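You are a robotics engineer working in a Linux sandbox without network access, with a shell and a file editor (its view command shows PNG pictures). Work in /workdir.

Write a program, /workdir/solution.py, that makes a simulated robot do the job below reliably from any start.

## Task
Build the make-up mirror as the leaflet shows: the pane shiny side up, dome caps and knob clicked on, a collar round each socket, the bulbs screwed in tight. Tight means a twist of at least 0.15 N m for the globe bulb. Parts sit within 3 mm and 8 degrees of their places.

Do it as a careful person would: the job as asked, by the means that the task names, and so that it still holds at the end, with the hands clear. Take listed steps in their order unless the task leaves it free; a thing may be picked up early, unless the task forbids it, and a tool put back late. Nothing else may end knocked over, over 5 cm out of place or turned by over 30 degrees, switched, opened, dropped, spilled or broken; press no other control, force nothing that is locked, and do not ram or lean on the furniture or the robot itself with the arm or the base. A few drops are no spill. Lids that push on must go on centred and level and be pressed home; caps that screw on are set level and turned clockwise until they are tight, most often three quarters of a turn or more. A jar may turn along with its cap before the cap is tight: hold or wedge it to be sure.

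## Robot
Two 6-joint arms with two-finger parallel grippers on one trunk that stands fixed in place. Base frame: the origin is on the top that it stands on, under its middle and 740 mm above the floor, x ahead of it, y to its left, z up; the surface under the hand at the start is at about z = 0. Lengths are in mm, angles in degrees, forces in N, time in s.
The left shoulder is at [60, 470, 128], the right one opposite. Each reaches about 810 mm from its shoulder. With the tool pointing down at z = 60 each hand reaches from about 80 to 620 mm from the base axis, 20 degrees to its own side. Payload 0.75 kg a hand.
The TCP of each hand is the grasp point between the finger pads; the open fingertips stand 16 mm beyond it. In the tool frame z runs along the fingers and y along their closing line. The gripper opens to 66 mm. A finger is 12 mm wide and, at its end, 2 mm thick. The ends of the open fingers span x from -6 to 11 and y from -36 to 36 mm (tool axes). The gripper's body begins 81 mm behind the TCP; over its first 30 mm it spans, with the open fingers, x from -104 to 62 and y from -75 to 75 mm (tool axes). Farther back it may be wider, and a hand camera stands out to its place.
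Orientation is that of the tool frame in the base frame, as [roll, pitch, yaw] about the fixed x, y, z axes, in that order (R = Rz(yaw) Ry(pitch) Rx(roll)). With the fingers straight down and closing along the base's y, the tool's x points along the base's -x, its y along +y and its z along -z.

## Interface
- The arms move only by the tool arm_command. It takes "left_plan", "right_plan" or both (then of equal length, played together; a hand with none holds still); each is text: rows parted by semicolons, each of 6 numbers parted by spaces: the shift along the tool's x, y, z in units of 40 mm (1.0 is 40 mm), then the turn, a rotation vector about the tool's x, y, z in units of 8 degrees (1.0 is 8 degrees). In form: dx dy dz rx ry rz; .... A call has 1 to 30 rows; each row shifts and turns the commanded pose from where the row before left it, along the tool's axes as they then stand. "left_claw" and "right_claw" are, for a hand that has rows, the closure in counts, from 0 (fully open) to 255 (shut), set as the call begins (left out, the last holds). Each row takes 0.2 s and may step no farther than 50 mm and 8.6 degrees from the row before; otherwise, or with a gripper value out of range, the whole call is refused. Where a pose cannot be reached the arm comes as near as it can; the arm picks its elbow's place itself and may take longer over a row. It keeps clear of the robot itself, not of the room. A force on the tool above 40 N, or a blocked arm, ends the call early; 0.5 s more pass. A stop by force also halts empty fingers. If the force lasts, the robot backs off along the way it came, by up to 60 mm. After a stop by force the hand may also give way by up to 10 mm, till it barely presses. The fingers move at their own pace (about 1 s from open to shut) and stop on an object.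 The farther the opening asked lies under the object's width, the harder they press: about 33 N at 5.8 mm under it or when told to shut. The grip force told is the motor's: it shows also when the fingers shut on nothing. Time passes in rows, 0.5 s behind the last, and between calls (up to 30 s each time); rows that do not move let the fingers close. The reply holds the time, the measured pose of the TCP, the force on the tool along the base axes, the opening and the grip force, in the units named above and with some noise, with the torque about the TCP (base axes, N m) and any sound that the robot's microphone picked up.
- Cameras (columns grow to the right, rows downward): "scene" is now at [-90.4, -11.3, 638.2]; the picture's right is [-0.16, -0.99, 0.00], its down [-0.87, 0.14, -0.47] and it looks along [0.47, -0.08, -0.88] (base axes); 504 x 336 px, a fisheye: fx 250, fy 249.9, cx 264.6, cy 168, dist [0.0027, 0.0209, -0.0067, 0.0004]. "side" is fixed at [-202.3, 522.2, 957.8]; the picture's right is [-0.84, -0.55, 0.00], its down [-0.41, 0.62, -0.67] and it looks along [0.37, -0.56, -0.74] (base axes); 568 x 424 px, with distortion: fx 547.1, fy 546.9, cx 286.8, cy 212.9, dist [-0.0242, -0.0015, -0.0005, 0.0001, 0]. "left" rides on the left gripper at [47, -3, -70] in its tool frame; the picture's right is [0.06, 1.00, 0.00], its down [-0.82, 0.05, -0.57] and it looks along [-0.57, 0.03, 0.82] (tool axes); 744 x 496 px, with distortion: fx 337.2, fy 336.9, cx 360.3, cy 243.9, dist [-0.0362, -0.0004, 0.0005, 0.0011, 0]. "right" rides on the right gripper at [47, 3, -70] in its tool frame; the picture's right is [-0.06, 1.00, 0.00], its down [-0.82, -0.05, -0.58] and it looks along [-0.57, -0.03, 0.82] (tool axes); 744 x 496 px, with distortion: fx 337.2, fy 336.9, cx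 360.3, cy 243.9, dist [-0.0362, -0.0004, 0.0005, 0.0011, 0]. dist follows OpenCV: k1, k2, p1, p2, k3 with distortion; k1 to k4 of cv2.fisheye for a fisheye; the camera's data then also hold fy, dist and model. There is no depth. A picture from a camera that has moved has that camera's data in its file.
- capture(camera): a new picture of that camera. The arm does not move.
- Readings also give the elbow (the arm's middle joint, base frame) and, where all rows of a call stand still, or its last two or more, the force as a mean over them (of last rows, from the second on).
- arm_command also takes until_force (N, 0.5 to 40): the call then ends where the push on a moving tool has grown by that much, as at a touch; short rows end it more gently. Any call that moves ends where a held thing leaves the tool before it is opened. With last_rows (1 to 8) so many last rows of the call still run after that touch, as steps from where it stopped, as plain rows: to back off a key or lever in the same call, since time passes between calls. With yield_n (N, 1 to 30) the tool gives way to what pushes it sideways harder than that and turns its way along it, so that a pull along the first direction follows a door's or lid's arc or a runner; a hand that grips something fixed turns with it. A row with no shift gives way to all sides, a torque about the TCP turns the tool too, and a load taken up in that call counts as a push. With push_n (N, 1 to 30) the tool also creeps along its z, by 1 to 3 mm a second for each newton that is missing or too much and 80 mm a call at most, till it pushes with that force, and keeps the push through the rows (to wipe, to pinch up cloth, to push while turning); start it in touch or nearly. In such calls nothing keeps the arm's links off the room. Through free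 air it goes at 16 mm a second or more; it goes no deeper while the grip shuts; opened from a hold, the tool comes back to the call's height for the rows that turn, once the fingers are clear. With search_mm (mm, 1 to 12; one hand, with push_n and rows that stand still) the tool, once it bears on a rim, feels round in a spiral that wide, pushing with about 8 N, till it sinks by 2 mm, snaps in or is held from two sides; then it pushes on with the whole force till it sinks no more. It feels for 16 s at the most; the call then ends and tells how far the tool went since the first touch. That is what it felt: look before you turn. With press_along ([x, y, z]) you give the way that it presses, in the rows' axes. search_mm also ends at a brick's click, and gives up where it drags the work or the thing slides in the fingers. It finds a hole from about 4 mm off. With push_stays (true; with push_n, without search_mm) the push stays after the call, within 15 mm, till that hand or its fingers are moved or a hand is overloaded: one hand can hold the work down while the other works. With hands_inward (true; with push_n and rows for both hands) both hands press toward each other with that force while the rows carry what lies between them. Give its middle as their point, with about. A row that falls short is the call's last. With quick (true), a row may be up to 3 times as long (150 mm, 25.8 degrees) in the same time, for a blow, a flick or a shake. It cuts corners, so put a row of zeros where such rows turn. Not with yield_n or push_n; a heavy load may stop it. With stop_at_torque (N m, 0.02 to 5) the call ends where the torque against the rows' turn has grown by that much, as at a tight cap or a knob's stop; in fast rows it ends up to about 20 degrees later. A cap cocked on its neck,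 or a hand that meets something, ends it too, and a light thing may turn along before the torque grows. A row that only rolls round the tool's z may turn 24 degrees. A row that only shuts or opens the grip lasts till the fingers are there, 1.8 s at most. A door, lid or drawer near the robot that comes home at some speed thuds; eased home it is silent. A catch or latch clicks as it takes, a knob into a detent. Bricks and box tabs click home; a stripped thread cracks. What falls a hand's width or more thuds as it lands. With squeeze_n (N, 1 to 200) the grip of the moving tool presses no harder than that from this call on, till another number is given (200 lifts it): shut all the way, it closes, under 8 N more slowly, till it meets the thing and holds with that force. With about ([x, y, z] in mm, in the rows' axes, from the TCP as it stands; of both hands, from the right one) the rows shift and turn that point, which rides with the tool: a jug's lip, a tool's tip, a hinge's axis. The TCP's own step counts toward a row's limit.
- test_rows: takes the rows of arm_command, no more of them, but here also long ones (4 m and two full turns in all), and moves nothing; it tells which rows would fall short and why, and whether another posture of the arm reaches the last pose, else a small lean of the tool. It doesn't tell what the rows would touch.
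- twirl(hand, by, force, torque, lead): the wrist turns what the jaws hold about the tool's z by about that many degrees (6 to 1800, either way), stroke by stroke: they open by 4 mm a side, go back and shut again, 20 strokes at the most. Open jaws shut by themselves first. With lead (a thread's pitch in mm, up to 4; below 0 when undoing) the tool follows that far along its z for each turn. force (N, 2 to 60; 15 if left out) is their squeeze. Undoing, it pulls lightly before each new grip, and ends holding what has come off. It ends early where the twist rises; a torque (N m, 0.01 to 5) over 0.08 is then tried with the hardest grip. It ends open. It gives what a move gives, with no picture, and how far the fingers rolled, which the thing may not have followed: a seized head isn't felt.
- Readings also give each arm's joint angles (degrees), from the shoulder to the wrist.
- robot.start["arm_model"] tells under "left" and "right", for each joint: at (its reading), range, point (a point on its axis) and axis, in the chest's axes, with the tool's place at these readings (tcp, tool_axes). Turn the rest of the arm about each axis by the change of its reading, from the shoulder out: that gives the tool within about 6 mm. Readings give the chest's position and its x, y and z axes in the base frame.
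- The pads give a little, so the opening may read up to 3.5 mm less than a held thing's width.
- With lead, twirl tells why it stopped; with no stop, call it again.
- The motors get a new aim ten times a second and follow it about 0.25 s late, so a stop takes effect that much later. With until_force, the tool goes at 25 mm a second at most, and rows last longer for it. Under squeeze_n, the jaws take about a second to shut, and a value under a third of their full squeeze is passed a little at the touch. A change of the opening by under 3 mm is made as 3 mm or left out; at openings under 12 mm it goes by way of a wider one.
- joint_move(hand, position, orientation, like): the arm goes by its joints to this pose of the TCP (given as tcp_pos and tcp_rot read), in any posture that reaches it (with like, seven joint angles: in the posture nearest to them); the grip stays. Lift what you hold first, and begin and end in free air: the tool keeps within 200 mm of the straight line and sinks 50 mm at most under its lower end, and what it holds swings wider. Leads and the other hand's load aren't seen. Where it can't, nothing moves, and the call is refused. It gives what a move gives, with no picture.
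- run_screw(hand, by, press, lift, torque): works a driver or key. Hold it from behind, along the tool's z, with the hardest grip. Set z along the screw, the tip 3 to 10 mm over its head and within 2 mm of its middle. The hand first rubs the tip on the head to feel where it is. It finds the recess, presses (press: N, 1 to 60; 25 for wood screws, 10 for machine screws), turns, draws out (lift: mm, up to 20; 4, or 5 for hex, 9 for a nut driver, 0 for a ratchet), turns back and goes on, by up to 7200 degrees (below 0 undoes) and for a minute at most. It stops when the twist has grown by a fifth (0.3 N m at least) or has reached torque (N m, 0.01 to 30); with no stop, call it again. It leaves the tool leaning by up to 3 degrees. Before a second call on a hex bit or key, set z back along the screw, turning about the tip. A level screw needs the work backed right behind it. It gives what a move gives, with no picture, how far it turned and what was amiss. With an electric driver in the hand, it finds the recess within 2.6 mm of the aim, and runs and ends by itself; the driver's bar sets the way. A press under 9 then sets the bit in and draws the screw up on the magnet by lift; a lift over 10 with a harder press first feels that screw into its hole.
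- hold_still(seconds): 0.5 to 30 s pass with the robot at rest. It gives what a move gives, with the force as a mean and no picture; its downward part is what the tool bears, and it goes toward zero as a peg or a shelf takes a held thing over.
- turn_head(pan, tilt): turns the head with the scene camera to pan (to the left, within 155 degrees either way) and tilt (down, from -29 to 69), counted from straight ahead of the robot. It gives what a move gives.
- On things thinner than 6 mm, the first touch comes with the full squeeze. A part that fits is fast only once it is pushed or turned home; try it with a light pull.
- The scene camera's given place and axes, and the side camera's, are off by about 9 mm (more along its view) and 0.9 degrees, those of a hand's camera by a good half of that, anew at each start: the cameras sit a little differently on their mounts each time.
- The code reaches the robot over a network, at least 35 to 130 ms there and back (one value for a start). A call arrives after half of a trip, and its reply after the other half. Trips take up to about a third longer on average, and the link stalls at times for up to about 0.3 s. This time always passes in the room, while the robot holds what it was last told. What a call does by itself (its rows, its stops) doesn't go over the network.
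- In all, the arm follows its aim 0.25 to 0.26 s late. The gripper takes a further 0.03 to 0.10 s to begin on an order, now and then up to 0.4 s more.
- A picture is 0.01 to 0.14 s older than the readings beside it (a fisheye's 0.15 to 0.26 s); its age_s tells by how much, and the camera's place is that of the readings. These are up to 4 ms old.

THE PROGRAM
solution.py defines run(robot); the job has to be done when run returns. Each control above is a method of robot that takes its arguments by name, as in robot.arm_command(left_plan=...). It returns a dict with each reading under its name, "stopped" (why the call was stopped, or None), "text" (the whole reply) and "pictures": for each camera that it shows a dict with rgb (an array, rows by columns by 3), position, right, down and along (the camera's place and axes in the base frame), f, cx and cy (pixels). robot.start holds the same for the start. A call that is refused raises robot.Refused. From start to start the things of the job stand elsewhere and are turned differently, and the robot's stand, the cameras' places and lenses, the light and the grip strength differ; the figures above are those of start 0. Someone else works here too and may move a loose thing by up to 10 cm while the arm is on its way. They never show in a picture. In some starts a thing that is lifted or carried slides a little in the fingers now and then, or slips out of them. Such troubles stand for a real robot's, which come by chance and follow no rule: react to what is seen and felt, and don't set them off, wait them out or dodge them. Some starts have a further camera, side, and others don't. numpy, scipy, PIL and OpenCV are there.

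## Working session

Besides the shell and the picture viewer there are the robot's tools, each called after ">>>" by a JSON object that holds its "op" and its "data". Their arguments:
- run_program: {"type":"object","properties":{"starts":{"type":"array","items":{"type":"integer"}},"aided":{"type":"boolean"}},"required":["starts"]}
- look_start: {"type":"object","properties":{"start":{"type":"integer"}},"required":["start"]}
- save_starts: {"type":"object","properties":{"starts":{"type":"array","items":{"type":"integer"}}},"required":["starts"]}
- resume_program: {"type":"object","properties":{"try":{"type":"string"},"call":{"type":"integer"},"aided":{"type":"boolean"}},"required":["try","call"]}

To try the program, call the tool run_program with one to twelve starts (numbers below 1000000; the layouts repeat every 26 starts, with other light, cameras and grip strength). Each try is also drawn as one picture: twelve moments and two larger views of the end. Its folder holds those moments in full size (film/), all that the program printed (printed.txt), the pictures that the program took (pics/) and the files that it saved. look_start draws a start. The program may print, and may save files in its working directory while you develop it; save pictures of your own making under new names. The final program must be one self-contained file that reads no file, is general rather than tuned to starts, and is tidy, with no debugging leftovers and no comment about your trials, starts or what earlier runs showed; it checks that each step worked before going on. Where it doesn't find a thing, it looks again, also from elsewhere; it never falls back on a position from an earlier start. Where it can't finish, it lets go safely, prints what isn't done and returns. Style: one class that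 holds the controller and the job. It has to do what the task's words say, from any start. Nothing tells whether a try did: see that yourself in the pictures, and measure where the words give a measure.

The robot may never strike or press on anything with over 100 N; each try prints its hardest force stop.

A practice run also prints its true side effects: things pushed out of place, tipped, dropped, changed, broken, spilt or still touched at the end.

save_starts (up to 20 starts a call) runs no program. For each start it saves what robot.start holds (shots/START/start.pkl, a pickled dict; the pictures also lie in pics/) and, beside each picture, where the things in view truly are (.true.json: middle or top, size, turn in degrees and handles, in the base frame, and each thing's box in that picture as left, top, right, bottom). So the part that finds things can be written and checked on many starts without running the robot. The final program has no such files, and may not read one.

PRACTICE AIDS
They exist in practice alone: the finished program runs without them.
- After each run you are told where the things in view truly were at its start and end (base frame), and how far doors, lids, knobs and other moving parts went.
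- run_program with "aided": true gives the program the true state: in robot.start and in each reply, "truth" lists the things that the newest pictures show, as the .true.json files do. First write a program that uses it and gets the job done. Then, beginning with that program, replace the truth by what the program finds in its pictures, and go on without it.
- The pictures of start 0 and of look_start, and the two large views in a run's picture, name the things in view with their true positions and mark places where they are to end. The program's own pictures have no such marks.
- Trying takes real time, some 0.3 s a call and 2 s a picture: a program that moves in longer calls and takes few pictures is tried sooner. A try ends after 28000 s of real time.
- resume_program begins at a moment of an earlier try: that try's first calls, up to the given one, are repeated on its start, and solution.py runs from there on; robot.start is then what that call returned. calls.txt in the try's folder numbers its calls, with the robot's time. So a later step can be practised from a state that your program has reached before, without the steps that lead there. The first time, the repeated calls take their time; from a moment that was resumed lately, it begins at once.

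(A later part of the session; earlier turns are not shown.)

```bash
cd /workdir; cat src/e_parts.py
```

```text
    # ---- Choosing grasps ----

    def best(self, arm, tools, blocks, width, back=(0, 0, 0), up=0, near=None):
        """Costs of tool poses that are reached from a pose `back` along the tool and `up`."""
        q, before = self.joints(arm, tools), self.joints(arm, lifted(tools @ shift(*back), up))
        leeway = self.leeway(arm, q)
        q[~(np.minimum(leeway, self.leeway(arm, before)) > 1).all(1) | (abs(q - before).max(1) > 50)] = np.nan
        cost = self.crowding(arm, q, blocks, width)
        before[~np.isfinite(cost)] = np.nan
        cost += self.crowding(arm, before, blocks, width) / 2 + self.unease(tools)
        strain = np.maximum(8 - leeway, 0) @ (1, 1, 1, 1, 2, 1) / 4 + np.maximum(55 - q[:, 2], 0) / 9 + abs(q[:, 3]) / 60
        return np.nan_to_num(cost + strain, nan=np.inf, posinf=np.inf) + self.effort(arm.q if near is None else near, q) / 4

    @staticmethod
    def grasp_poses(part, width, cramped):
        """Tool poses that hold a part between the fingertips, and the tilt of each; more of them where it is cramped."""
        kind, upright = part.kind, part.pose[2, 2]
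        headings, tilts = bearing(part.pose[:3, 2]) + np.arange(0, 360, 5 if cramped else 10), np.arange(-56, 57, 8)
        if kind is BULB:
            return tool_poses(part.pose[:3, 3], (3.8, 0, 7), headings, tilts, (0, -15, 15, -30, 30) if cramped else (0,))
        if abs(upright) < 0.85:
            return tool_poses(carry(part.pose, (0, 0, 9.5)), (3.8, 0, 11.7), headings[0] + np.array([0, 180]), tilts)
        foot = carry(part.pose, (0, 0, kind.height * (upright < 0)))
        tools, tilts = tool_poses(foot, (3.8, 0, 11.7), headings, tilts, (0, -10, 10) if cramped else (0,))
        tools[:, 2, 3] += foot[2] + (3 if kind is COLLAR or cramped else 4.5) - fingers_lowest(tools, width)
        return tools, tilts

    def grasps(self, arm, part, to_fit, cramped=False):
        """The best grasp at each tilt, as records of cost, tool pose, opening and the part's pose in the tool."""
        width = min(2 * part.kind.radius + (9 if cramped else 20), OPEN_WIDTH)
        tools, tilts = self.grasp_poses(part, width, cramped)
        blocks, extra = self.obstacles(skip=part), abs(tilts) / (12 if part.kind is COLLAR else 25)
        if part.kind is BULB:
            blocks += part_blocks(BULB, part.pose)[1:]
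            base = -(inv(tools) @ part.pose)[:, :3, 2]
            slant, askew = np.degrees(np.arctan2(base[:, 0], base[:, 2])), abs(base[:, 1])
            extra = np.where(askew < (0.55 if cramped else 0.35), extra, np.inf)
            if to_fit or lean_of(part.pose) < 30:
                extra = np.where((slant > 26) & (slant < 60) & (askew < 0.35), abs(slant - 38) / 8 + 8 * askew, np.inf)
        cost = np.full(len(tools), np.inf)
        tried = np.isfinite(extra)
        if tried.any():
            cost[tried] = extra[tried] + self.best(arm, tools[tried], blocks, width, (0, 0, -HOVER))
            cost[np.isnan(self.joints(arm, lifted(tools, 25))).any(1)] = np.inf
        picks = [np.where(tilts == tilt, cost, np.inf).argmin() for tilt in set(tilts[np.isfinite(cost)])]
        return sorted((Record(arm=arm, part=part, cost=cost[i], tool=tools[i], width=width, grip=inv(tools[i]) @ part.pose)
                       for i in picks), key=lambda grasp: grasp.cost)

    def open_seats(self, kind):
        return [seat for seat in range(len(kind.seats))
                if not any(part.kind is kind and part.seat == seat for part in self.fitted)]

    def insertion(self, arm, part, grip, near=None):
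        """The best open seat and the tool pose with the part in it; None if the arm reaches none with this grip."""
        if grip[2, 2] > -0.45:
            return None
        kind, blocks, places = part.kind, self.obstacles(skip=part), []
        strays = [obstacle for other in self.loose if other is not part for obstacle in part_blocks(other.kind, other.pose)]
        for seat in self.open_seats(kind):
            point = self.on_frame(kind.seats[seat], kind.seated + THREAD_LENGTH * (kind is BULB))
            if not strays or distance_to(strays, point[None])[0] > kind.radius + 1:
                tools = placements(grip, point, 0)
                cost = self.best(arm, tools, blocks, 2 * kind.radius + 10, up=kind.entry - kind.seated + 20, near=near)
                places.append(Record(cost=cost.min(), tool=tools[cost.argmin()], seat=seat))
        return cheapest(places)

    def direct_plan(self, arm, part, limit=np.inf):
        """The best grasp from which the same arm can fit the part; None if there is none under the limit."""
        best = None
        for grasp in self.grasps(arm, part, True)[:8]:
            if grasp.cost < limit:
                place = self.insertion(arm, part, grasp.grip, self.joints(arm, grasp.tool))
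                if place and grasp.cost + place.cost < limit:
                    limit = grasp.cost + place.cost
                    best = Record(cost=limit, grasp=grasp, lay=None)
        return best

    @staticmethod
    def resting_lean(kind, grip):
        """Bulbs are laid down lying; other parts upright if the grip allows it, and else on their side."""
        return LYING_LEAN if kind is BULB else 90 * (grip[2, 2] > -0.62)

    def resting_places(self, arm, part, lean):
        """Free places on the table where this arm may lay a part, for itself or the other arm to fit it from there."""
        kind, blocks, places = part.kind, self.obstacles(skip=part), []
        spots = np.array([(x, y, 8) for x in range(90, 600, 20) for y in range(-600, 601, 20)], float)
        room = distance_to(blocks, spots) - kind.radius
        usual = tool_poses(np.zeros(3), (3.8, 0, 7 if kind is BULB else 19.5), [0], (32, 44, 56) if kind is BULB else (0, 20, 40))[0]
        takers = [taker for taker in self.arms if any(self.insertion(taker, part, inv(tool)) for tool in usual)]
        for taker in takers or [arm]:
            reach = np.array([norm(spots[:, :2] - each.base[:2, 3], axis=1) for each in (arm, taker)])
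            awkward = np.maximum(reach - 480, 0).sum(0) / 80 + np.maximum(300 - reach, 0).sum(0) / 40 + 30 / np.maximum(room, 1)
            awkward += norm(spots - self.frame[:3, 3], axis=1) / 1000
            awkward[room < 16] = np.inf
            for _ in range(7):
                if np.isfinite(awkward.min()):
                    spot = spots[awkward.argmin()]
                    awkward[norm(spots - spot, axis=1) < 55] = np.inf
                    outward = bearing(spot - taker.base[:3, 3])
                    for turn in range(90, 271, 20) if lean else (0,):
                        M = pose(spin(2, outward + turn) @ spin(1, lean), (spot[0], spot[1], kind.radius if lean else 0))
                        if kind is not BULB or distance_to(blocks, carry(M, [(0, 0, -32), (0, 0, -55)])).min() > 24:
                            places.append(Record(arm=taker, kind=kind, pose=M, onward=None))
        return places

    def onward_cost(self, place):
        """What it takes to fit a part from a resting place, at once or after laying it down once more."""
        plan = self.direct_plan(place.arm, place)
        if plan:
            return plan.cost
        return DEAD_END - 2 * min(len(self.grasps(place.arm, place, False)), 10)

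    def laying(self, arm, part, grip, places, near=None, steeper=0):
        """The best tool pose in which to lay a held part down at one of these places, with what fitting costs from there.

        steeper: by so much a bulb stands up on its base when it is let go.
        """
        blocks, lays = self.obstacles(skip=part), []
        for place in places:
            lean = lean_of(place.pose) - steeper
            tools = placements(grip, place.pose[:3, 3], lean)
            if lean:
                turn = bearing(place.pose[:3, 2]) - bearing(tools[0, :3, :3] @ grip[:3, 2])
                tools = placements(grip, place.pose[:3, 3], lean, [turn])
            width = 2 * part.kind.radius + 10
            drop = max(1.5 - fingers_lowest(tools[0], width), 0.8 * BULB_LENGTH * np.radians(steeper))
            cost = self.best(arm, lifted(tools, drop), blocks, width, up=40, near=near) + drop ** 2 / 8
            lays.append(Record(cost=cost.min(), tool=lifted(tools[cost.argmin()], drop), place=place))
        lays = sorted((lay for lay in lays if np.isfinite(lay.cost)), key=lambda lay: lay.cost)
        known, self.loose = self.loose, [other for other in self.loose if other is not part]
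        for lay in lays:
            if lay.place.onward is None:
                lay.place.onward = self.onward_cost(lay.place)
            lay.cost += lay.place.onward
        self.loose = known
        return cheapest(lays)

    def relay_plan(self, parts, cramped):
        """The best way to move a part to where an arm can take it and fit it."""
        plans, places = [], {}
        for part in parts:
            for arm in self.arms:
                for grasp in self.grasps(arm, part, False, cramped)[:6 if part.pose[2, 2] > 0.85 else 15]:
                    if grasp.cost + RELAY_COST < min((plan.cost for plan in plans), default=np.inf):
                        key = arm.name, self.resting_lean(part.kind, grasp.grip)
                        places[key] = places.get(key) or self.resting_places(arm, part, key[1])
                        lay = self.laying(arm, part, grasp.grip, places[key], self.joints(arm, grasp.tool))
                        if lay:
                            plans.append(Record(cost=grasp.cost + lay.cost + RELAY_COST, grasp=grasp, lay=lay))
        return cheapest(plans)

    def plan(self, kind):
        """Which part of a kind to take next and how, and where to lay it down if it has to change hands or grips.

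        Parts on or beside the frame come first, since what is fitted later would be in the way of taking them.
        """
        parts = [part for part in self.loose if part.kind is kind]
        if not parts:
            raise RuntimeError("a %s is not to be found" % kind.name)
        away = distance_to([block(self.frame, FRAME_HALF, 200)], np.array([part.pose[:3, 3] for part in parts]))
        for reach in 0, 90 if kind is BULB else 0, np.inf:
            group, best = [part for part, distance in zip(parts, away) if distance < reach], None
            for part, arm in itertools.product(group, self.arms):
                best = self.direct_plan(arm, part, best.cost if best else np.inf) or best
            if best is None or best.cost > RELAY_COST + 6:
                best = cheapest([plan for plan in (best, self.relay_plan(group, False)) if plan])
            best = best or self.relay_plan(group, True)
            if best and (best.cost < 16 or reach == np.inf):
                return best
        raise RuntimeError("no way is found to take a %s and fit it" % kind.name)

    # ---- Handling the small parts ----

    def track(self, view, kind, starts, spread, pivot=None):
        """The best fit of a part from several starts, trying no more once one fits well."""
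        tries = []
        for start in starts:
            tries.append(self.fit_part(view, kind, start, spread, pivot))
            if tries[-1].share > 0.8:
                break
        return best_fit(tries)

    def find_again(self, view, part):
        """The record of a loose part, renewed from a close view."""
        kind, part.doubt = part.kind, np.inf
        self.observe(view)
        for new in self.loose:
            if new.kind is kind and new.doubt < 500 and norm((new.pose - part.pose)[:3, 3]) < 25:
                return new
        if any(other is part for other in self.loose):
            starts = [pose(at=step * view.pose[:3, 1]) @ part.pose for step in (0, 3, -3)]
            seen = self.fit_bulb(view, part.pose[:3, 3]) if kind is BULB else self.track(view, kind, starts, (4, 4, 2, 5, 5, 0))
            if seen.share > 0.6 and seen.whole > 0.4:
                part.pose, part.doubt = seen.pose, 500
                return part
        self.forget(part)
        raise RuntimeError("the %s is no longer where it was" % kind.name)

    def pick(self, grasp):
        """Look at the part from close by, take it and lift it; false if it lies otherwise than the plan had it."""
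        arm, tool, kind = grasp.arm, grasp.tool, grasp.part.kind
        width, planned = grasp.width, grasp.part.pose
        self.park(self.other(arm))
        self.travel(arm, self.joints(arm, tool @ shift(0, 0, -HOVER)), width)
        part = self.find_again(self.look(arm), grasp.part)
        tool = pose(at=(part.pose - planned)[:3, 3]) @ tool
        crowding = self.crowding(arm, self.joints(arm, tool[None]), self.obstacles(skip=part), width, margin=0)[0]
        if crowding == np.inf or part.pose[:3, 2] @ planned[:3, 2] < np.cos(np.radians(9)):
            return False
        point = carry(inv(tool), part.pose[:3, 3])
        self.settle(arm, tool @ shift(0, 0, -20), point, 2.5, 4)
        self.settle(arm, tool, point, 1.3)
        grip = inv(self.tool(arm)) @ part.pose
        self.set_fingers(arm, 0, squeeze_n=FULL_SQUEEZE)
        self.forget(part)
        if not self.holds(arm, kind):
            closed_to = arm.width
            self.set_fingers(arm, width)
            raise RuntimeError("the fingers closed to %.0f mm, not on the %s" % (closed_to, kind.name))
        if kind is not BULB:
            grip[:3, :3] = turn_onto(grip[:3, 2], unit(grip[:3, 2] * (1, 0, 1))) @ grip[:3, :3]
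        grip[1, 3] -= carry(grip, (0, 0, 0 if kind is BULB else 8))[1]
        arm.held = Record(kind=kind, grip=grip, tries=0)
        self.rise(arm, 55)
        return True

    @staticmethod
    def holds(arm, kind):
        return abs(arm.width - (2 * kind.radius if kind else PANE_THICKNESS) + 1.5) < (4.5 if kind else 2.5)

    def measure_grip(self, arm, view):
        """Find how the held part lies in the fingers now; gives the pieces of its body."""
        kind = arm.held.kind
        if not self.holds(arm, kind):
            raise RuntimeError("the %s has slipped out" % kind.name)
        start = view.tool @ arm.held.grip
        pivot = pose(view.tool[:3, :3], carry(start, (0, 0, 0 if kind is BULB else 8)))
        slides = [(0, 0, 0), (0, 0, 4), (4, 0, 0), (-4, 0, 0), (0, 12, 0), (0, -12, 0), (0, 0, -4), (0, 0, 8)]
        slides += [(0, turn, 0) for turn in (25, -25, 40, -40, 60, -60)]
        starts = [pivot @ pose(spin(1, turn), (x, 0, z)) @ inv(pivot) @ start for x, turn, z in slides]
        seen = self.track(view, kind, starts, (3, 0.7, 3, 6, 10, 6) if kind is BULB else (2, 0.5, 2, 1, 4, 0), pivot)
        if seen.share < 0.5:
            raise RuntimeError("the %s is not seen well in the fingers" % kind.name)
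        arm.held.grip = inv(view.tool) @ seen.pose
        return self.bodies(view, kind, seen.pose)

    def aim(self, arm, place):
        """Measure both the frame and the grip over a seat, and give the tool pose with the part at the seat's entry."""
        kind, view = arm.held.kind, self.look(arm)
        frame = self.measure_frame(view, self.measure_grip(arm, view))
        R = turn_onto(place.tool[:3, :3] @ arm.held.grip[:3, 2], frame[:3, 2]) @ place.tool[:3, :3]
        return pose(R, carry(frame, np.r_[kind.seats[place.seat], kind.entry]) - R @ arm.held.grip[:3, 3])

    def let_go(self, arm):
        self.set_fingers(arm, 2 * arm.held.kind.radius + 12)
        arm.held = None
        self.rise(arm, HOVER)

    def click(self, arm, point):
        """Push down harder and harder until a snap is heard, and let up again.

        Each joint is led by just what it gives, so that the tool neither leans nor pushes sideways.
        """
        leads = forward(arm.q - np.outer(CLICK_FORCES, joint_give(arm.q + arm.offset, point)))[0]
        lowest, step = carry(self.tool(arm), point)[2] - 6, 0
        while not self.snapped and step + 1 < len(leads) and carry(self.tool(arm), point)[2] > lowest:
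            if self.command(arm, rows_between(leads[step:step + 2]) + [np.zeros(6)] * 2)["stopped"]:
                return
            step += 1
        self.command(arm, rows_between(leads[step::-1]) + [np.zeros(6)])

    def hover(self, arm, tool):
        """Joint angles with the held part over its seat, drawn back so that it hides as little of the seat as may be."""
        kind, grip = arm.held.kind, arm.held.grip
        above = lifted(tool, kind.entry + 20 - (tool @ grip)[2, 3])
        back = -unit(above[:3, 0] * (1, 1, 0)) * kind.radius * (kind is not BULB)
        q = self.joints(arm, pose(at=np.outer((1, 0.5, 0), back)) @ above)
        free = np.isfinite(self.crowding(arm, q, self.obstacles(), arm.width))
        return q[free.argmax() if free.any() else -1]

    def insert(self, arm, place):
        """Feel the held part into its seat and let go of it; caps and the knob are pressed until they click.

        A part that has turned in the fingers is kept for a new plan.
        """
        kind = arm.held.kind
        bottom, clicks = kind.seated + THREAD_LENGTH * (kind is BULB), kind is CAP or kind is KNOB
        self.travel(arm, self.hover(arm, place.tool))
        entry = self.aim(arm, place)
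        turn = norm(untwist(inv(entry) @ self.tool(arm))[3:])
        if turn > 10:
            return
        if turn > 4:
            self.travel(arm, self.hover(arm, entry))
            entry = self.aim(arm, place)

        def offset():
            return (self.load_pose(arm) - entry @ arm.held.grip)[:3, 3]

        self.snapped = False
        for aside in PECKS:
            aimed = pose(at=aside) @ entry
            self.glide(arm, lifted(aimed, 9))
            self.settle(arm, lifted(aimed, 1.8), arm.held.grip[:3, 3], 0.5, 1)
            self.glide(arm, lifted(aimed, -2), pace=0.05)
            self.press(arm, 3, 8)
            if offset()[2] < -2.5:
                break
        else:
            self.press(arm, 4, 5, search_mm=4)
        if bottom + 3 < kind.entry + offset()[2] < kind.entry - 2.5:
            self.press(arm, 4, 12)
        entered = kind.entry + offset()[2] < kind.engaged and norm(offset()[:2]) < (9 if kind is BULB else 5)
        if entered and clicks:
            self.click(arm, arm.held.grip[:3, 3])
        if not self.snapped and (not entered or clicks and norm(offset()[:2]) > 4):
            raise RuntimeError("the %s does not enter its seat" % kind.name)
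        part = self.note_fitted(kind, place.seat, bottom)
        part.done = clicks and self.snapped
        self.let_go(arm)
        if kind is not BULB and not part.done:
            self.inspect(arm, self.look(arm), part)

    def inspect(self, arm, view, part):
        """See how a part lies that was left at its seat. It is done, or gets pressed home, or counts as loose again."""
        kind = part.kind
        frame = self.measure_frame(view, self.bodies(view, kind, self.seat_pose(part)))
        home = frame @ shift(*kind.seats[part.seat], kind.seated)
        seen = best_fit([fit(view, lambda v, M: body_traces(v, M, kind), lifted(home, up), (0.5, 0.5, 2, 1, 1, 0), (6, 4, 3, 2))
                         for up in (0, 3, 6)])
        off = carry(inv(home), seen.pose[:3, 3]) if seen.share > 0.6 and seen.count > 15 else np.full(3, np.inf)
        part.tries += 1
        if norm(off[:2]) < 2.5 and lean_of(seen.pose) < 6:
            if off[2] < 2.5 if kind is COLLAR else off[2] < 0.8 and part.tries > 1:
                part.done = True
                return
            if kind is not COLLAR and off[2] < kind.engaged - kind.seated + 1 and part.tries < 3:
                return self.push_home(arm, part, carry(home, (0, 0, off[2] + kind.height)))
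        leans = [pose(spin(2, yaw) @ spin(1, lean)) for lean in (15, 30) for yaw in range(0, 360, 45)]
        starts = [lifted(home, up) @ shift(0, 0, 8) @ M @ shift(0, 0, -8) for M in [np.eye(4)] + leans
                  for up in np.linspace(0, kind.entry - kind.seated, 3)]
        seen = self.track(view, kind, starts, (3, 3, 3, 6, 6, 0))
        if seen.share > 0.65 and seen.whole > 0.4:
            self.loose.append(Record(kind=kind, pose=seen.pose, doubt=500))
        elif part.tries < 4 and overlap(view, home, kind, (view.masks[kind.colour] - 0.3) * (view.hidden == 0)) >= 0:
            raise RuntimeError("it is not clear whether the %s is home" % kind.name)
        self.unfit(part)
        raise RuntimeError("the %s is not home in its seat" % kind.name)

    def note_fitted(self, kind, seat, height):
        self.fitted.append(Record(kind=kind, seat=seat, height=height, done=False, tries=0))
        return self.fitted[-1]

    def unfit(self, part):
        self.fitted = [other for other in self.fitted if other is not part]

    def push_home(self, arm, part, top):
        """Press on the top of a cap or the knob with the shut fingertips."""
        tip = FINGER_CORNERS.mean(0)
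        tools, tilts = tool_poses(top + (0, 0, 3), tip, range(0, 360, 15), range(-24, 37, 6))
        cost = self.best(arm, tools, self.obstacles(skip=part), 0, up=20) + abs(tilts) / 6
        if cost.min() == np.inf:
            raise RuntimeError("the %s cannot be pressed from above" % part.kind.name)
        tool = tools[cost.argmin()]
        lowest = min(FINGER_CORNERS * (1, 0, 1), key=lambda corner: tool[2, :3] @ corner)
        tool = tool @ pose(at=tip - lowest)
        self.travel(arm, self.joints(arm, lifted(tool, 20)), 0)
        self.settle(arm, tool, lowest, 0.7, 1.5)
        self.snapped = False
        self.press(arm, 3, 4)
        self.click(arm, lowest)
        part.done = self.snapped
        self.rise(arm, 30)

    def laying_held(self, arm, places):
        for steeper in (0, 14, 28) if arm.held.kind is BULB else (0,):
            lay = self.laying(arm, arm.held, arm.held.grip, places, steeper=steeper)
            if lay:
                return lay
        return None

    def lay_down(self, arm, lay):
        """Set the held part down on the table, once the place is seen to be free and the grip to be fit for it."""
        kind, target = arm.held.kind, lay.place.pose
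        self.travel(arm, self.joints(arm, lifted(lay.tool, 40)))
        view = self.look(arm)
        self.observe(self.hiding(view, self.measure_grip(arm, view), 6))
        lay = self.laying_held(arm, [lay.place])
        if lay is None or distance_to(self.obstacles(), target[None, :3, 3])[0] < kind.radius + 6:
            raise RuntimeError("the %s cannot be laid down here" % kind.name)
        self.travel(arm, self.joints(arm, lifted(lay.tool, 25)))
        self.settle(arm, lifted(lay.tool, 7), arm.held.grip[:3, 3], 3, 2)
        self.press(arm, 1.5, 6)
        laid = pose(target[:3, :3], np.r_[self.load_pose(arm)[:2, 3], target[2, 3]])
        self.loose.append(Record(kind=kind, pose=laid, doubt=1000))
        self.let_go(arm)
        self.observe(self.look(arm))
```

```bash
cd /workdir; cat src/f_bulbs.py src/g_pane.py src/z_job.py
```

```text
    # ---- Screwing the bulbs in ----

    def upright(self, arm, point):
        """Joint angles with the fingers round a globe at this point, leaning as little as the reach allows."""
        tools, leans = tool_poses(point, GLOBE_GRIP, range(0, 360, 15), np.arange(-20, 21))
        q = self.joints(arm, tools)
        leeway = self.leeway(arm, q)[:, :5].min(1)
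        q[~(leeway > 1)] = np.nan
        return q[np.where(leeway > 1, abs(leans) - leeway / 100, np.inf).argmin()]

    def screwing_stance(self, part):
        """The arm that can turn a bulb best, and the least and most roll of its wrist for a stroke.

        A leaning hand makes short strokes, over which the slope of its closing line hardly changes.
        """
        rolls, stances = np.arange(-160, 161, 10), []
        for arm in self.arms:
            q = np.c_[np.tile(self.upright(arm, self.seat_pose(part)[:3, 3])[:5], (len(rolls), 1)), rolls]
            free, tools = np.isfinite(self.crowding(arm, q, self.obstacles(skip=part), 58)), self.tool(arm, q)
            slope = np.degrees(tools[:, 2, 1])
            for i, j in itertools.combinations(range(len(rolls)), 2):
                if j - i > 4 and free[i:j + 1].all() and np.ptp(slope[i:j + 1]) < 4.5:
                    cost = 180 - lean_of(tools[0]) + 100 / (j - i) + max(55 - q[0, 2], 0) / 9 + self.effort(arm.q, q).min() / 4
                    stances.append(Record(cost=cost, arm=arm, least=rolls[i], most=rolls[j]))
        if not stances:
            raise RuntimeError("no hand has room to turn the bulb")
        return cheapest(stances)

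    def measure_globe(self, arm, part):
        """Where the globe of a bulb in a socket is; its height is recorded."""
        view = self.look(arm)
        frame = self.measure_frame(view)
        start = frame @ shift(*SOCKETS[part.seat], part.height)
        seen = best_fit([fit(view, body_traces, lifted(start, up), (2, 2, 4, 0, 0, 0), (10, 6, 3, 2, 2)) for up in (0, -4, -8, 4)])
        if seen.share < 0.5 or norm((seen.pose - start)[:2, 3]) > 12:
            self.look_for_bulb(arm, part)
            raise RuntimeError("the bulb is not seen to stand in its socket")
        part.height = carry(inv(frame), seen.pose[:3, 3])[2]
        return seen.pose[:3, 3]

    def look_for_bulb(self, arm, part):
        """See from farther off whether a bulb stands in its socket or has fallen; in doubt the socket counts as taken."""
        globe = self.seat_pose(part)[:3, 3]
        self.rise(arm, 40)
        view = self.look_at(arm, globe, 300)
        self.unfit(part)
        self.observe(view, True)
        if self.lacks(BULB) and sample(view.masks["white"], project(view, ring(12, globe))[None]).mean() > 0.5:
            self.fitted.append(part)

    def roll(self, arm, to, step, lead=0, **options):
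        turn = to - arm.q[5]
        count = int(abs(turn) / step) + 1
        return self.command(arm, np.tile((0, 0, lead * turn / 360 / 40 / count, 0, 0, turn / 8 / count), (count, 1)), **options)

    def tighten(self, arm):
        """Turn on in small steps; true once the bulb resists with the twist that makes it tight."""
        for _ in range(15):
            if arm.q[5] > arm.range[1, 5] - 3:
                break
            reply = self.command(arm, np.array([(0, 0, 0, 0, 0, 1.5 / 8)] + [np.zeros(6)] * 2))
            if -self.tool(arm)[:3, 2] @ reply[arm.name + "_ft_torque"] > TIGHT:
                return True
        return False

    def grip_globe(self, arm, squeeze):
        self.set_fingers(arm, 0, squeeze_n=squeeze)
        self.set_fingers(arm, 0)
        return self.holds(arm, BULB)

    def screw_in(self, part):
        """Take a bulb that stands in its socket from above, and turn it stroke by stroke until it is tight.

        One that has jammed before it was home is turned back first.
        """
        stance = self.screwing_stance(part)
        arm, first = stance.arm, stance.most if part.tries else stance.least

        def around(globe):
            return np.r_[self.upright(arm, globe)[:5], first]

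        self.park(self.other(arm))
        self.travel(arm, around(self.seat_pose(part)[:3, 3] + (0, 0, HOVER)), OPEN_WIDTH)
        self.settle(arm, self.tool(arm, around(self.measure_globe(arm, part) + (0, 0, 12))), GLOBE_GRIP, 2.5, 4)
        self.settle(arm, self.tool(arm, around(self.measure_globe(arm, part))), GLOBE_GRIP, 0.6, 1.5, BEARING_DOWN)
        if part.tries and self.grip_globe(arm, 25):
            self.roll(arm, stance.least, 12, THREAD_PITCH)
        tight, squeeze = False, 12
        for _ in range(int(1500 / (stance.most - stance.least)) + 2):
            if not self.grip_globe(arm, squeeze):
                break
            if self.roll(arm, stance.most, 12, THREAD_PITCH, stop_at_torque=0.15)["stopped"]:
                tight, squeeze = self.tighten(arm), squeeze + 8
            self.set_fingers(arm, 56)
            if tight:
                break
            self.roll(arm, stance.least, 23)
        self.rise(arm, 30, OPEN_WIDTH)
        self.measure_globe(arm, part)
        self.rise(arm, 25)
        part.done, part.tries = tight and part.height < BULB.seated + 2.5, part.tries + tight
        if not part.done:
            raise RuntimeError("the bulb is not yet screwed home")

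    # ---- The pane ----

    def find_pane(self):
        """Look at the pane from above and fit its outline."""
        expected = self.pane if self.pane is not None else self.rest
        if expected is None:
            self.find_large_things()
            raise RuntimeError("the pane is not to be seen")
        arm = self.nearest_arm(expected[:3, 3])
        self.park(self.other(arm))
        view = self.look_at(arm, expected[:3, 3], 340)
        self.observe(view)
        around = self.hiding(view, map(block_points, self.frame_blocks()[:1]), 1)
        rough = search_from_above(around, 1 - 2 * view.masks["green"], REST_TOP + PANE_THICKNESS, PANE_HALF,
                                  bearing(expected[:3, 0]) + np.arange(-45, 45, 5))[0]
        starts = [M @ pose(spin(2, turn)) for M in (expected, lifted(rough, REST_TOP)) for turn in (0, 90)]
        seen = max((fit(view, pane_traces, start, (20, 20, 1, 0, 0, 5), (24, 16, 10, 6, 4, 2, 2)) for start in starts),
                   key=lambda result: result.count)
        if seen.share < 0.6 or seen.whole < 0.4:
            raise RuntimeError("the pane is not where it was")
        self.pane = self.rest = seen.pose

    @staticmethod
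    def taking_poses(hold, pane):
        """Before the pane, with a finger under its edge, and with the fingers about to close on the tilted pane."""
        edge = pane @ hold.edge
        before, under = (pane_hold(edge @ shift(x, 0, -5), hold.slew, hold.flip, 24, OPEN_WIDTH) for x in (-45, 0))
        return np.array([before, under, pane_hold(hinged(edge, hold.half + 42, 16), hold.slew, hold.flip)])

    def over_pins(self, hold, height):
        """The pane's pose, tilted, with its far holes this high over the standoffs."""
        seat = self.frame @ pose(spin(2, hold.turn), np.r_[PANE_SEAT, STANDOFF_TOP + height])
        return hinged(seat @ hold.edge, hold.span, hold.tilt) @ inv(hold.edge)

    def leaving_poses(self, hold):
        """Openings and tool poses that let the pane's near edge slide down the lower finger."""
        edge = self.frame @ pose(spin(2, hold.turn), np.r_[PANE_SEAT, STANDOFF_TOP]) @ hold.edge
        height = min(hold.span * np.sin(np.radians(hold.tilt)), 29)
        return [(width, pane_hold(edge @ shift(x, 0, z), hold.slew, hold.flip, tilt, width, depth))
                for width, x, z, tilt, depth in ((22, 2, height, 30, 28), (42, 1, 16, 42, 24), (42, -26, 16, 42, 24))]

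    def carrying_way(self, arm, grip, start, end):
        """Joint angles that take the pane up, across and down, clear of things; None if there is no such way."""
        blocks, inward = self.obstacles(skip="pane"), unit((arm.base - end)[:3, 3] * (1, 1, 0))
        for up, back in itertools.product((35, 20, 60), (0, 30, 60)):
            top = max(start[2, 3], end[2, 3]) + up
            above = [lifted(M, top - M[2, 3]) for M in (start, end)]
            corners = [start, above[0]] + [pose(at=back * inward) @ M for M in above if back] + [above[1], end]
            way = np.vstack([self.line(arm, a, b) for a, b in zip(corners, corners[1:])])
            if abs(np.diff(way, axis=0)).max() < 20:
                if self.gaps(arm, way[4:], blocks, PANE_THICKNESS, Record(kind=None, grip=grip)).min() > 3:
                    return way
        return None

    def pane_holds(self, arm, slews, places):
        """Ways to hold the pane by an edge, to lift it off its rest and to lower it on the pins, with their costs."""
        blocks, holds = self.obstacles(skip="pane"), []
        for side, along, slew, flip in itertools.product(range(4), places, slews, (-1, 1)):
            half = PANE_HALF[side % 2]
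            hold = Record(arm=arm, edge=pose(spin(2, 90 * side)) @ shift(-half, along, 0), half=half, span=2 * half - 19,
                          slew=slew, flip=flip)
            hold.grip = inv(pane_hold(hold.edge, slew, flip))
            off_balance = abs(hold.grip[0, 3] - 4)
            taking = self.taking_poses(hold, self.pane)
            if off_balance > 45 or np.isnan(self.joints(arm, taking)).any():
                continue
            cost = self.best(arm, taking, blocks, OPEN_WIDTH, up=30).mean() + off_balance / 12 + abs(slew) / 30
            for turn, tilt in itertools.product((0, 180), (10, 13, 16)) if np.isfinite(cost) else []:
                way = Record(**vars(hold), turn=turn, tilt=tilt)
                tool = self.over_pins(way, 7) @ inv(way.grip)
                way.cost = cost + tilt / 3 + self.best(arm, tool[None], blocks, PANE_THICKNESS, up=30)[0]
                for width, tool in self.leaving_poses(way) if np.isfinite(way.cost) else []:
                    way.cost += self.best(arm, tool[None], blocks, width, up=15)[0] / 3
                holds += [way] * int(np.isfinite(way.cost))
        return holds

    def pane_plan(self):
        for slews, places in (range(-45, 46, 15), (0, -20, 20, -38, 38)), (range(-50, 51, 5), range(-48, 49, 8)):
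            holds = [hold for arm in self.arms for hold in self.pane_holds(arm, slews, places)]
            for hold in sorted(holds, key=lambda hold: hold.cost):
                ends = self.taking_poses(hold, self.pane)[-1], self.over_pins(hold, 30) @ inv(hold.grip)
                if self.carrying_way(hold.arm, hold.grip, *ends) is not None:
                    return hold
        raise RuntimeError("no way is found to take the pane to the frame")

    def take_pane(self, hold):
        arm = hold.arm
        self.park(self.other(arm))
        self.travel(arm, self.joints(arm, lifted(self.taking_poses(hold, self.pane)[0], 30)), OPEN_WIDTH)
        seen = fit(self.look(arm), pane_traces, self.pane, (3, 3, 2, 0.2, 0.2, 0.7), (14, 8, 4, 2, 2))
        if seen.share < 0.5:
            raise RuntimeError("the pane is not where it was")
        self.pane = self.rest = flat(seen.pose, seen.pose[2, 3])
        before, under, closing = self.taking_poses(hold, self.pane)
        self.settle(arm, before, (0, 0, 0), 3, 1.5)
        self.glide(arm, under, pace=0.25)
        self.settle(arm, closing, (0, 0, 0), 2)
        self.set_fingers(arm, 0, squeeze_n=FULL_SQUEEZE)
        if not self.holds(arm, None):
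            self.leave_pane(arm, before, under)
            raise RuntimeError("the fingers did not close on the pane")
        arm.held, self.pane = Record(kind=None, grip=hold.grip, hold=hold, tries=0), None

    def carry_pane(self, arm, goal):
        way = self.carrying_way(arm, arm.held.grip, self.tool(arm), goal)
        if way is None:
            raise RuntimeError("there is no free way to carry the pane")
        self.drive(arm, way, pace=0.4)

    def return_pane(self, arm):
        """Lay the held pane back on its rest."""
        hold = arm.held.hold
        slid = hold.grip @ inv(arm.held.grip)
        before, under, closing = self.taking_poses(hold, self.rest)
        self.park(self.other(arm))
        self.carry_pane(arm, lifted(closing @ slid, 15))
        self.settle(arm, closing @ slid, (0, 0, 0), 3, 2)
        arm.held, self.pane = None, self.rest
        self.leave_pane(arm, before, under)

    def leave_pane(self, arm, before, under):
        self.set_fingers(arm, OPEN_WIDTH)
        self.glide(arm, under, pace=0.2)
        self.glide(arm, before)
        self.rise(arm, 40)

    def measure_pane(self, arm, view):
        """Find the held pane against the frame in the other hand's view; gives its pose."""
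        if not self.holds(arm, None):
            raise RuntimeError("the pane has slipped out")
        tool, start = self.tool(arm), self.load_pose(arm)
        view = self.hiding(view, [ball(radius, carry(tool, point)) for *point, radius in gripper_balls(arm.width)], 8)
        seen = fit(view, pane_traces, start, (8, 8, 4, 0.03, 0.03, 3), (20, 14, 8, 5, 3, 2, 2), start)
        if seen.share < 0.45 or seen.whole < 0.3:
            raise RuntimeError("the pane is not seen well in the fingers")
        outline = carry(seen.pose, np.c_[np.sign(HOLES) * PANE_HALF, np.zeros(4)])
        frame = self.measure_frame(view, [outline])
        arm.held.grip = inv(tool) @ self.frame @ inv(frame) @ seen.pose
        return self.load_pose(arm)

    def set_pane(self, arm):
        """Thread the far holes on their pins while the other hand's camera watches, then let the near edge down."""
        hold, watcher = arm.held.hold, self.other(arm)
        self.carry_pane(arm, self.over_pins(hold, 30) @ inv(arm.held.grip))
        far = HOLES[carry(inv(hold.edge), np.c_[HOLES, np.zeros(4)])[:, 0] > hold.half]
        far = np.c_[far, np.zeros(2)]
        pins = PIN_TOP - STANDOFF_TOP
        self.pane = self.load_pose(arm)
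        try:
            view = self.look_at(watcher, carry(self.over_pins(hold, pins), far.mean(0) * 0.5), 300)
        finally:
            self.pane = None
        for height in pins + 10, pins + 3, pins + 3, pins + 3, pins + 3:
            off = carry(self.measure_pane(arm, view), far) - carry(self.over_pins(hold, pins + 3), far)
            if norm(off[:, :2], axis=1).max() < 0.9 and abs(off[:, 2]).max() < 2:
                break
            self.settle(arm, self.over_pins(hold, height) @ inv(arm.held.grip), carry(arm.held.grip, far.mean(0)), 0.5, 1)
            view = self.look(watcher)
        for _ in range(2):
            self.glide(arm, self.over_pins(hold, pins - 8) @ inv(arm.held.grip), pace=0.05)
        off = carry(self.measure_pane(arm, self.look(watcher)), far) - carry(self.over_pins(hold, pins), far)
        if norm(off[:, :2], axis=1).max() > 3 or off[:, 2].mean() > -1:
            raise RuntimeError("the pane's holes have missed the pins")
        arm.held, self.pane = None, self.frame @ shift(*PANE_SEAT, STANDOFF_TOP)
        for width, tool in self.leaving_poses(hold):
            self.set_fingers(arm, width)
            self.glide(arm, tool, pace=0.2)
        self.rise(arm, 40)
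        self.park(watcher)

    def inspect_pane(self):
        """Look at the pane on the frame; it is fitted if all its holes are down on their studs."""
        arm = self.nearest_arm(self.pane[:3, 3])
        self.park(self.other(arm))
        view = self.look_at(arm, self.on_frame(PANE_SEAT, STANDOFF_TOP), 330, (60, 70, 50, 80, 40))
        seat = self.measure_frame(view) @ shift(*PANE_SEAT, STANDOFF_TOP)
        down = fit(view, pane_traces, seat, (1, 1, 0, 0, 0, 0.5), (5, 3, 2, 2))
        free = best_fit([fit(view, pane_traces, lifted(seat, up), (4, 4, 6, 3, 3, 2), (14, 8, 5, 3, 2, 2)) for up in (0, 7, 14)])
        seen = free if free.count > 1.1 * down.count else down
        if seen.share < 0.55:
            raise RuntimeError("the pane is not seen on the frame")
        holes = np.c_[HOLES, np.zeros(4)]
        if norm(carry(seen.pose, holes) - carry(seat, holes), axis=1).max() > 4:
            raise RuntimeError("the pane is not down on its standoffs")
        self.pane_fitted = True

    def fit_pane(self):
        """Take one step toward fitting the pane."""
        arm = self.holder()
        if arm and arm.held.tries < 3:
            arm.held.tries += 1
            self.set_pane(arm)
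        elif arm:
            self.return_pane(arm)
        elif self.pane is not None and self.pane[2, 3] > STANDOFF_TOP - 5:
            self.inspect_pane()
        else:
            self.find_pane()
            self.take_pane(self.pane_plan())

    # ---- The job ----

    def prepare(self):
        """Find the large things, calibrate both arms and look the table over."""
        for arm in self.arms:
            self.park(arm)
        if not self.left.calibrated:
            self.find_large_things()
        for arm in self.arms:
            if not arm.calibrated:
                self.calibrate(arm)
                if self.rack is not None and arm is self.nearest_arm(self.rack[:3, 3]):
                    self.glance(arm, self.rack[:3, 3], 330)
                self.survey(arm)
                self.park(arm)

    def search(self, places, everywhere):
        """Look for missing parts at these places, and then over the whole table, each time from other sides."""
        turn = (90, -90, 0)[self.searches % 3]
        for place in places:
            arm = self.nearest_arm(place)
            if self.missing():
                self.park(self.other(arm))
                self.glance(arm, place, 330, True, turn if everywhere else None)
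        for arm in self.arms if everywhere else []:
            if self.missing():
                self.park(self.other(arm))
                self.survey(arm, True, turn)
        self.searches += everywhere

    def frame_places(self):
        return [self.on_frame((x, 0), BOARD_TOP) for x in (-110, 110)]

    def unfinished(self, kind):
        return len(kind.seats) - sum(part.kind is kind and part.done for part in self.fitted)

    def fit_next(self, kind):
        """Take one step toward fitting all parts of a kind."""
        arm, lay = self.holder(), None
        if arm is None:
            for part in self.fitted:
                if not part.done:
                    return self.finish(part)
            if not any(part.kind is kind for part in self.loose) and self.searches < 6:
                self.search(self.frame_places(), True)
            plan = self.plan(kind)
            arm, lay = plan.grasp.arm, plan.lay
            if not self.pick(plan.grasp):
                return
        arm.held.tries += 1
        place = None if lay or arm.held.tries > 4 else self.insertion(arm, arm.held, arm.held.grip)
        if place:
            self.insert(arm, place)
        else:
            self.lay_down(arm, lay or self.place_to_lay(arm))

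    def finish(self, part):
        if part.kind is BULB:
            return self.screw_in(part)
        point = self.seat_pose(part)[:3, 3]
        arm = self.nearest_arm(point)
        self.park(self.other(arm))
        self.inspect(arm, self.look_at(arm, point, 190, (60, 50, 70, 40)), part)

    def place_to_lay(self, arm):
        held = arm.held
        for lean in sorted({self.resting_lean(held.kind, held.grip), LYING_LEAN if held.kind is BULB else 90}):
            lay = self.laying_held(arm, self.resting_places(arm, held, lean))
            if lay:
                return lay
        raise RuntimeError("no place is found to lay the %s down" % held.kind.name)

    def put_away(self):
        arm = self.holder()
        if arm.held.kind is None:
            self.return_pane(arm)
        else:
            self.lay_down(arm, self.place_to_lay(arm))

    def recover(self):
        """After a trouble: get clear, see what is still held, find the frame if it has moved, and look for what is lost."""
        arm = self.busy
        place = self.tool(arm)[:3, 3]
        if arm.held and not self.holds(arm, arm.held.kind):
            arm.held = None
        if place[2] < 200:
            self.rise(arm, 40)
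        if self.frame_in_doubt:
            self.find_frame_again(self.other(self.holder()) if self.holder() else self.nearest_arm(self.frame[:3, 3]))
        if self.holder() is None and self.right.calibrated:
            self.search([place * (1, 1, 0)] + self.frame_places(), False)

    def attempt(self, step):
        """Run a step. If it goes wrong, say so and keep later plans away from where the hand was."""
        try:
            step()
            return True
        except (RuntimeError, self.robot.Refused) as trouble:
            print(trouble)
            self.shunned.append(self.tool(self.busy))
            return False

    def persist(self, step, done, tries):
        """Repeat a step until it is done; false if that takes too many tries."""
        for _ in range(tries):
            if not done() and not self.attempt(step):
                self.attempt(self.recover)
        return done()

    def build(self):
        going = self.persist(self.prepare, lambda: self.right.calibrated, 4)
        going = going and self.persist(self.fit_pane, lambda: self.pane_fitted, 14)
        for kind in KINDS:
            going = going and self.persist(lambda: self.fit_next(kind), lambda: not self.unfinished(kind), 5 * len(kind.seats) + 12)
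        self.persist(self.put_away, lambda: self.holder() is None, 3)
        for arm in self.arms:
            self.attempt(lambda: self.park(arm))
        left = ["the pane"] * (not self.pane_fitted) + ["%d %s" % (self.unfinished(kind), kind.name) for kind in KINDS
                                                        if self.unfinished(kind)]
        print("Not fitted: " + ", ".join(left) if left else "The mirror is built.")


def run(robot):
    MirrorBuilder(robot).build()
```

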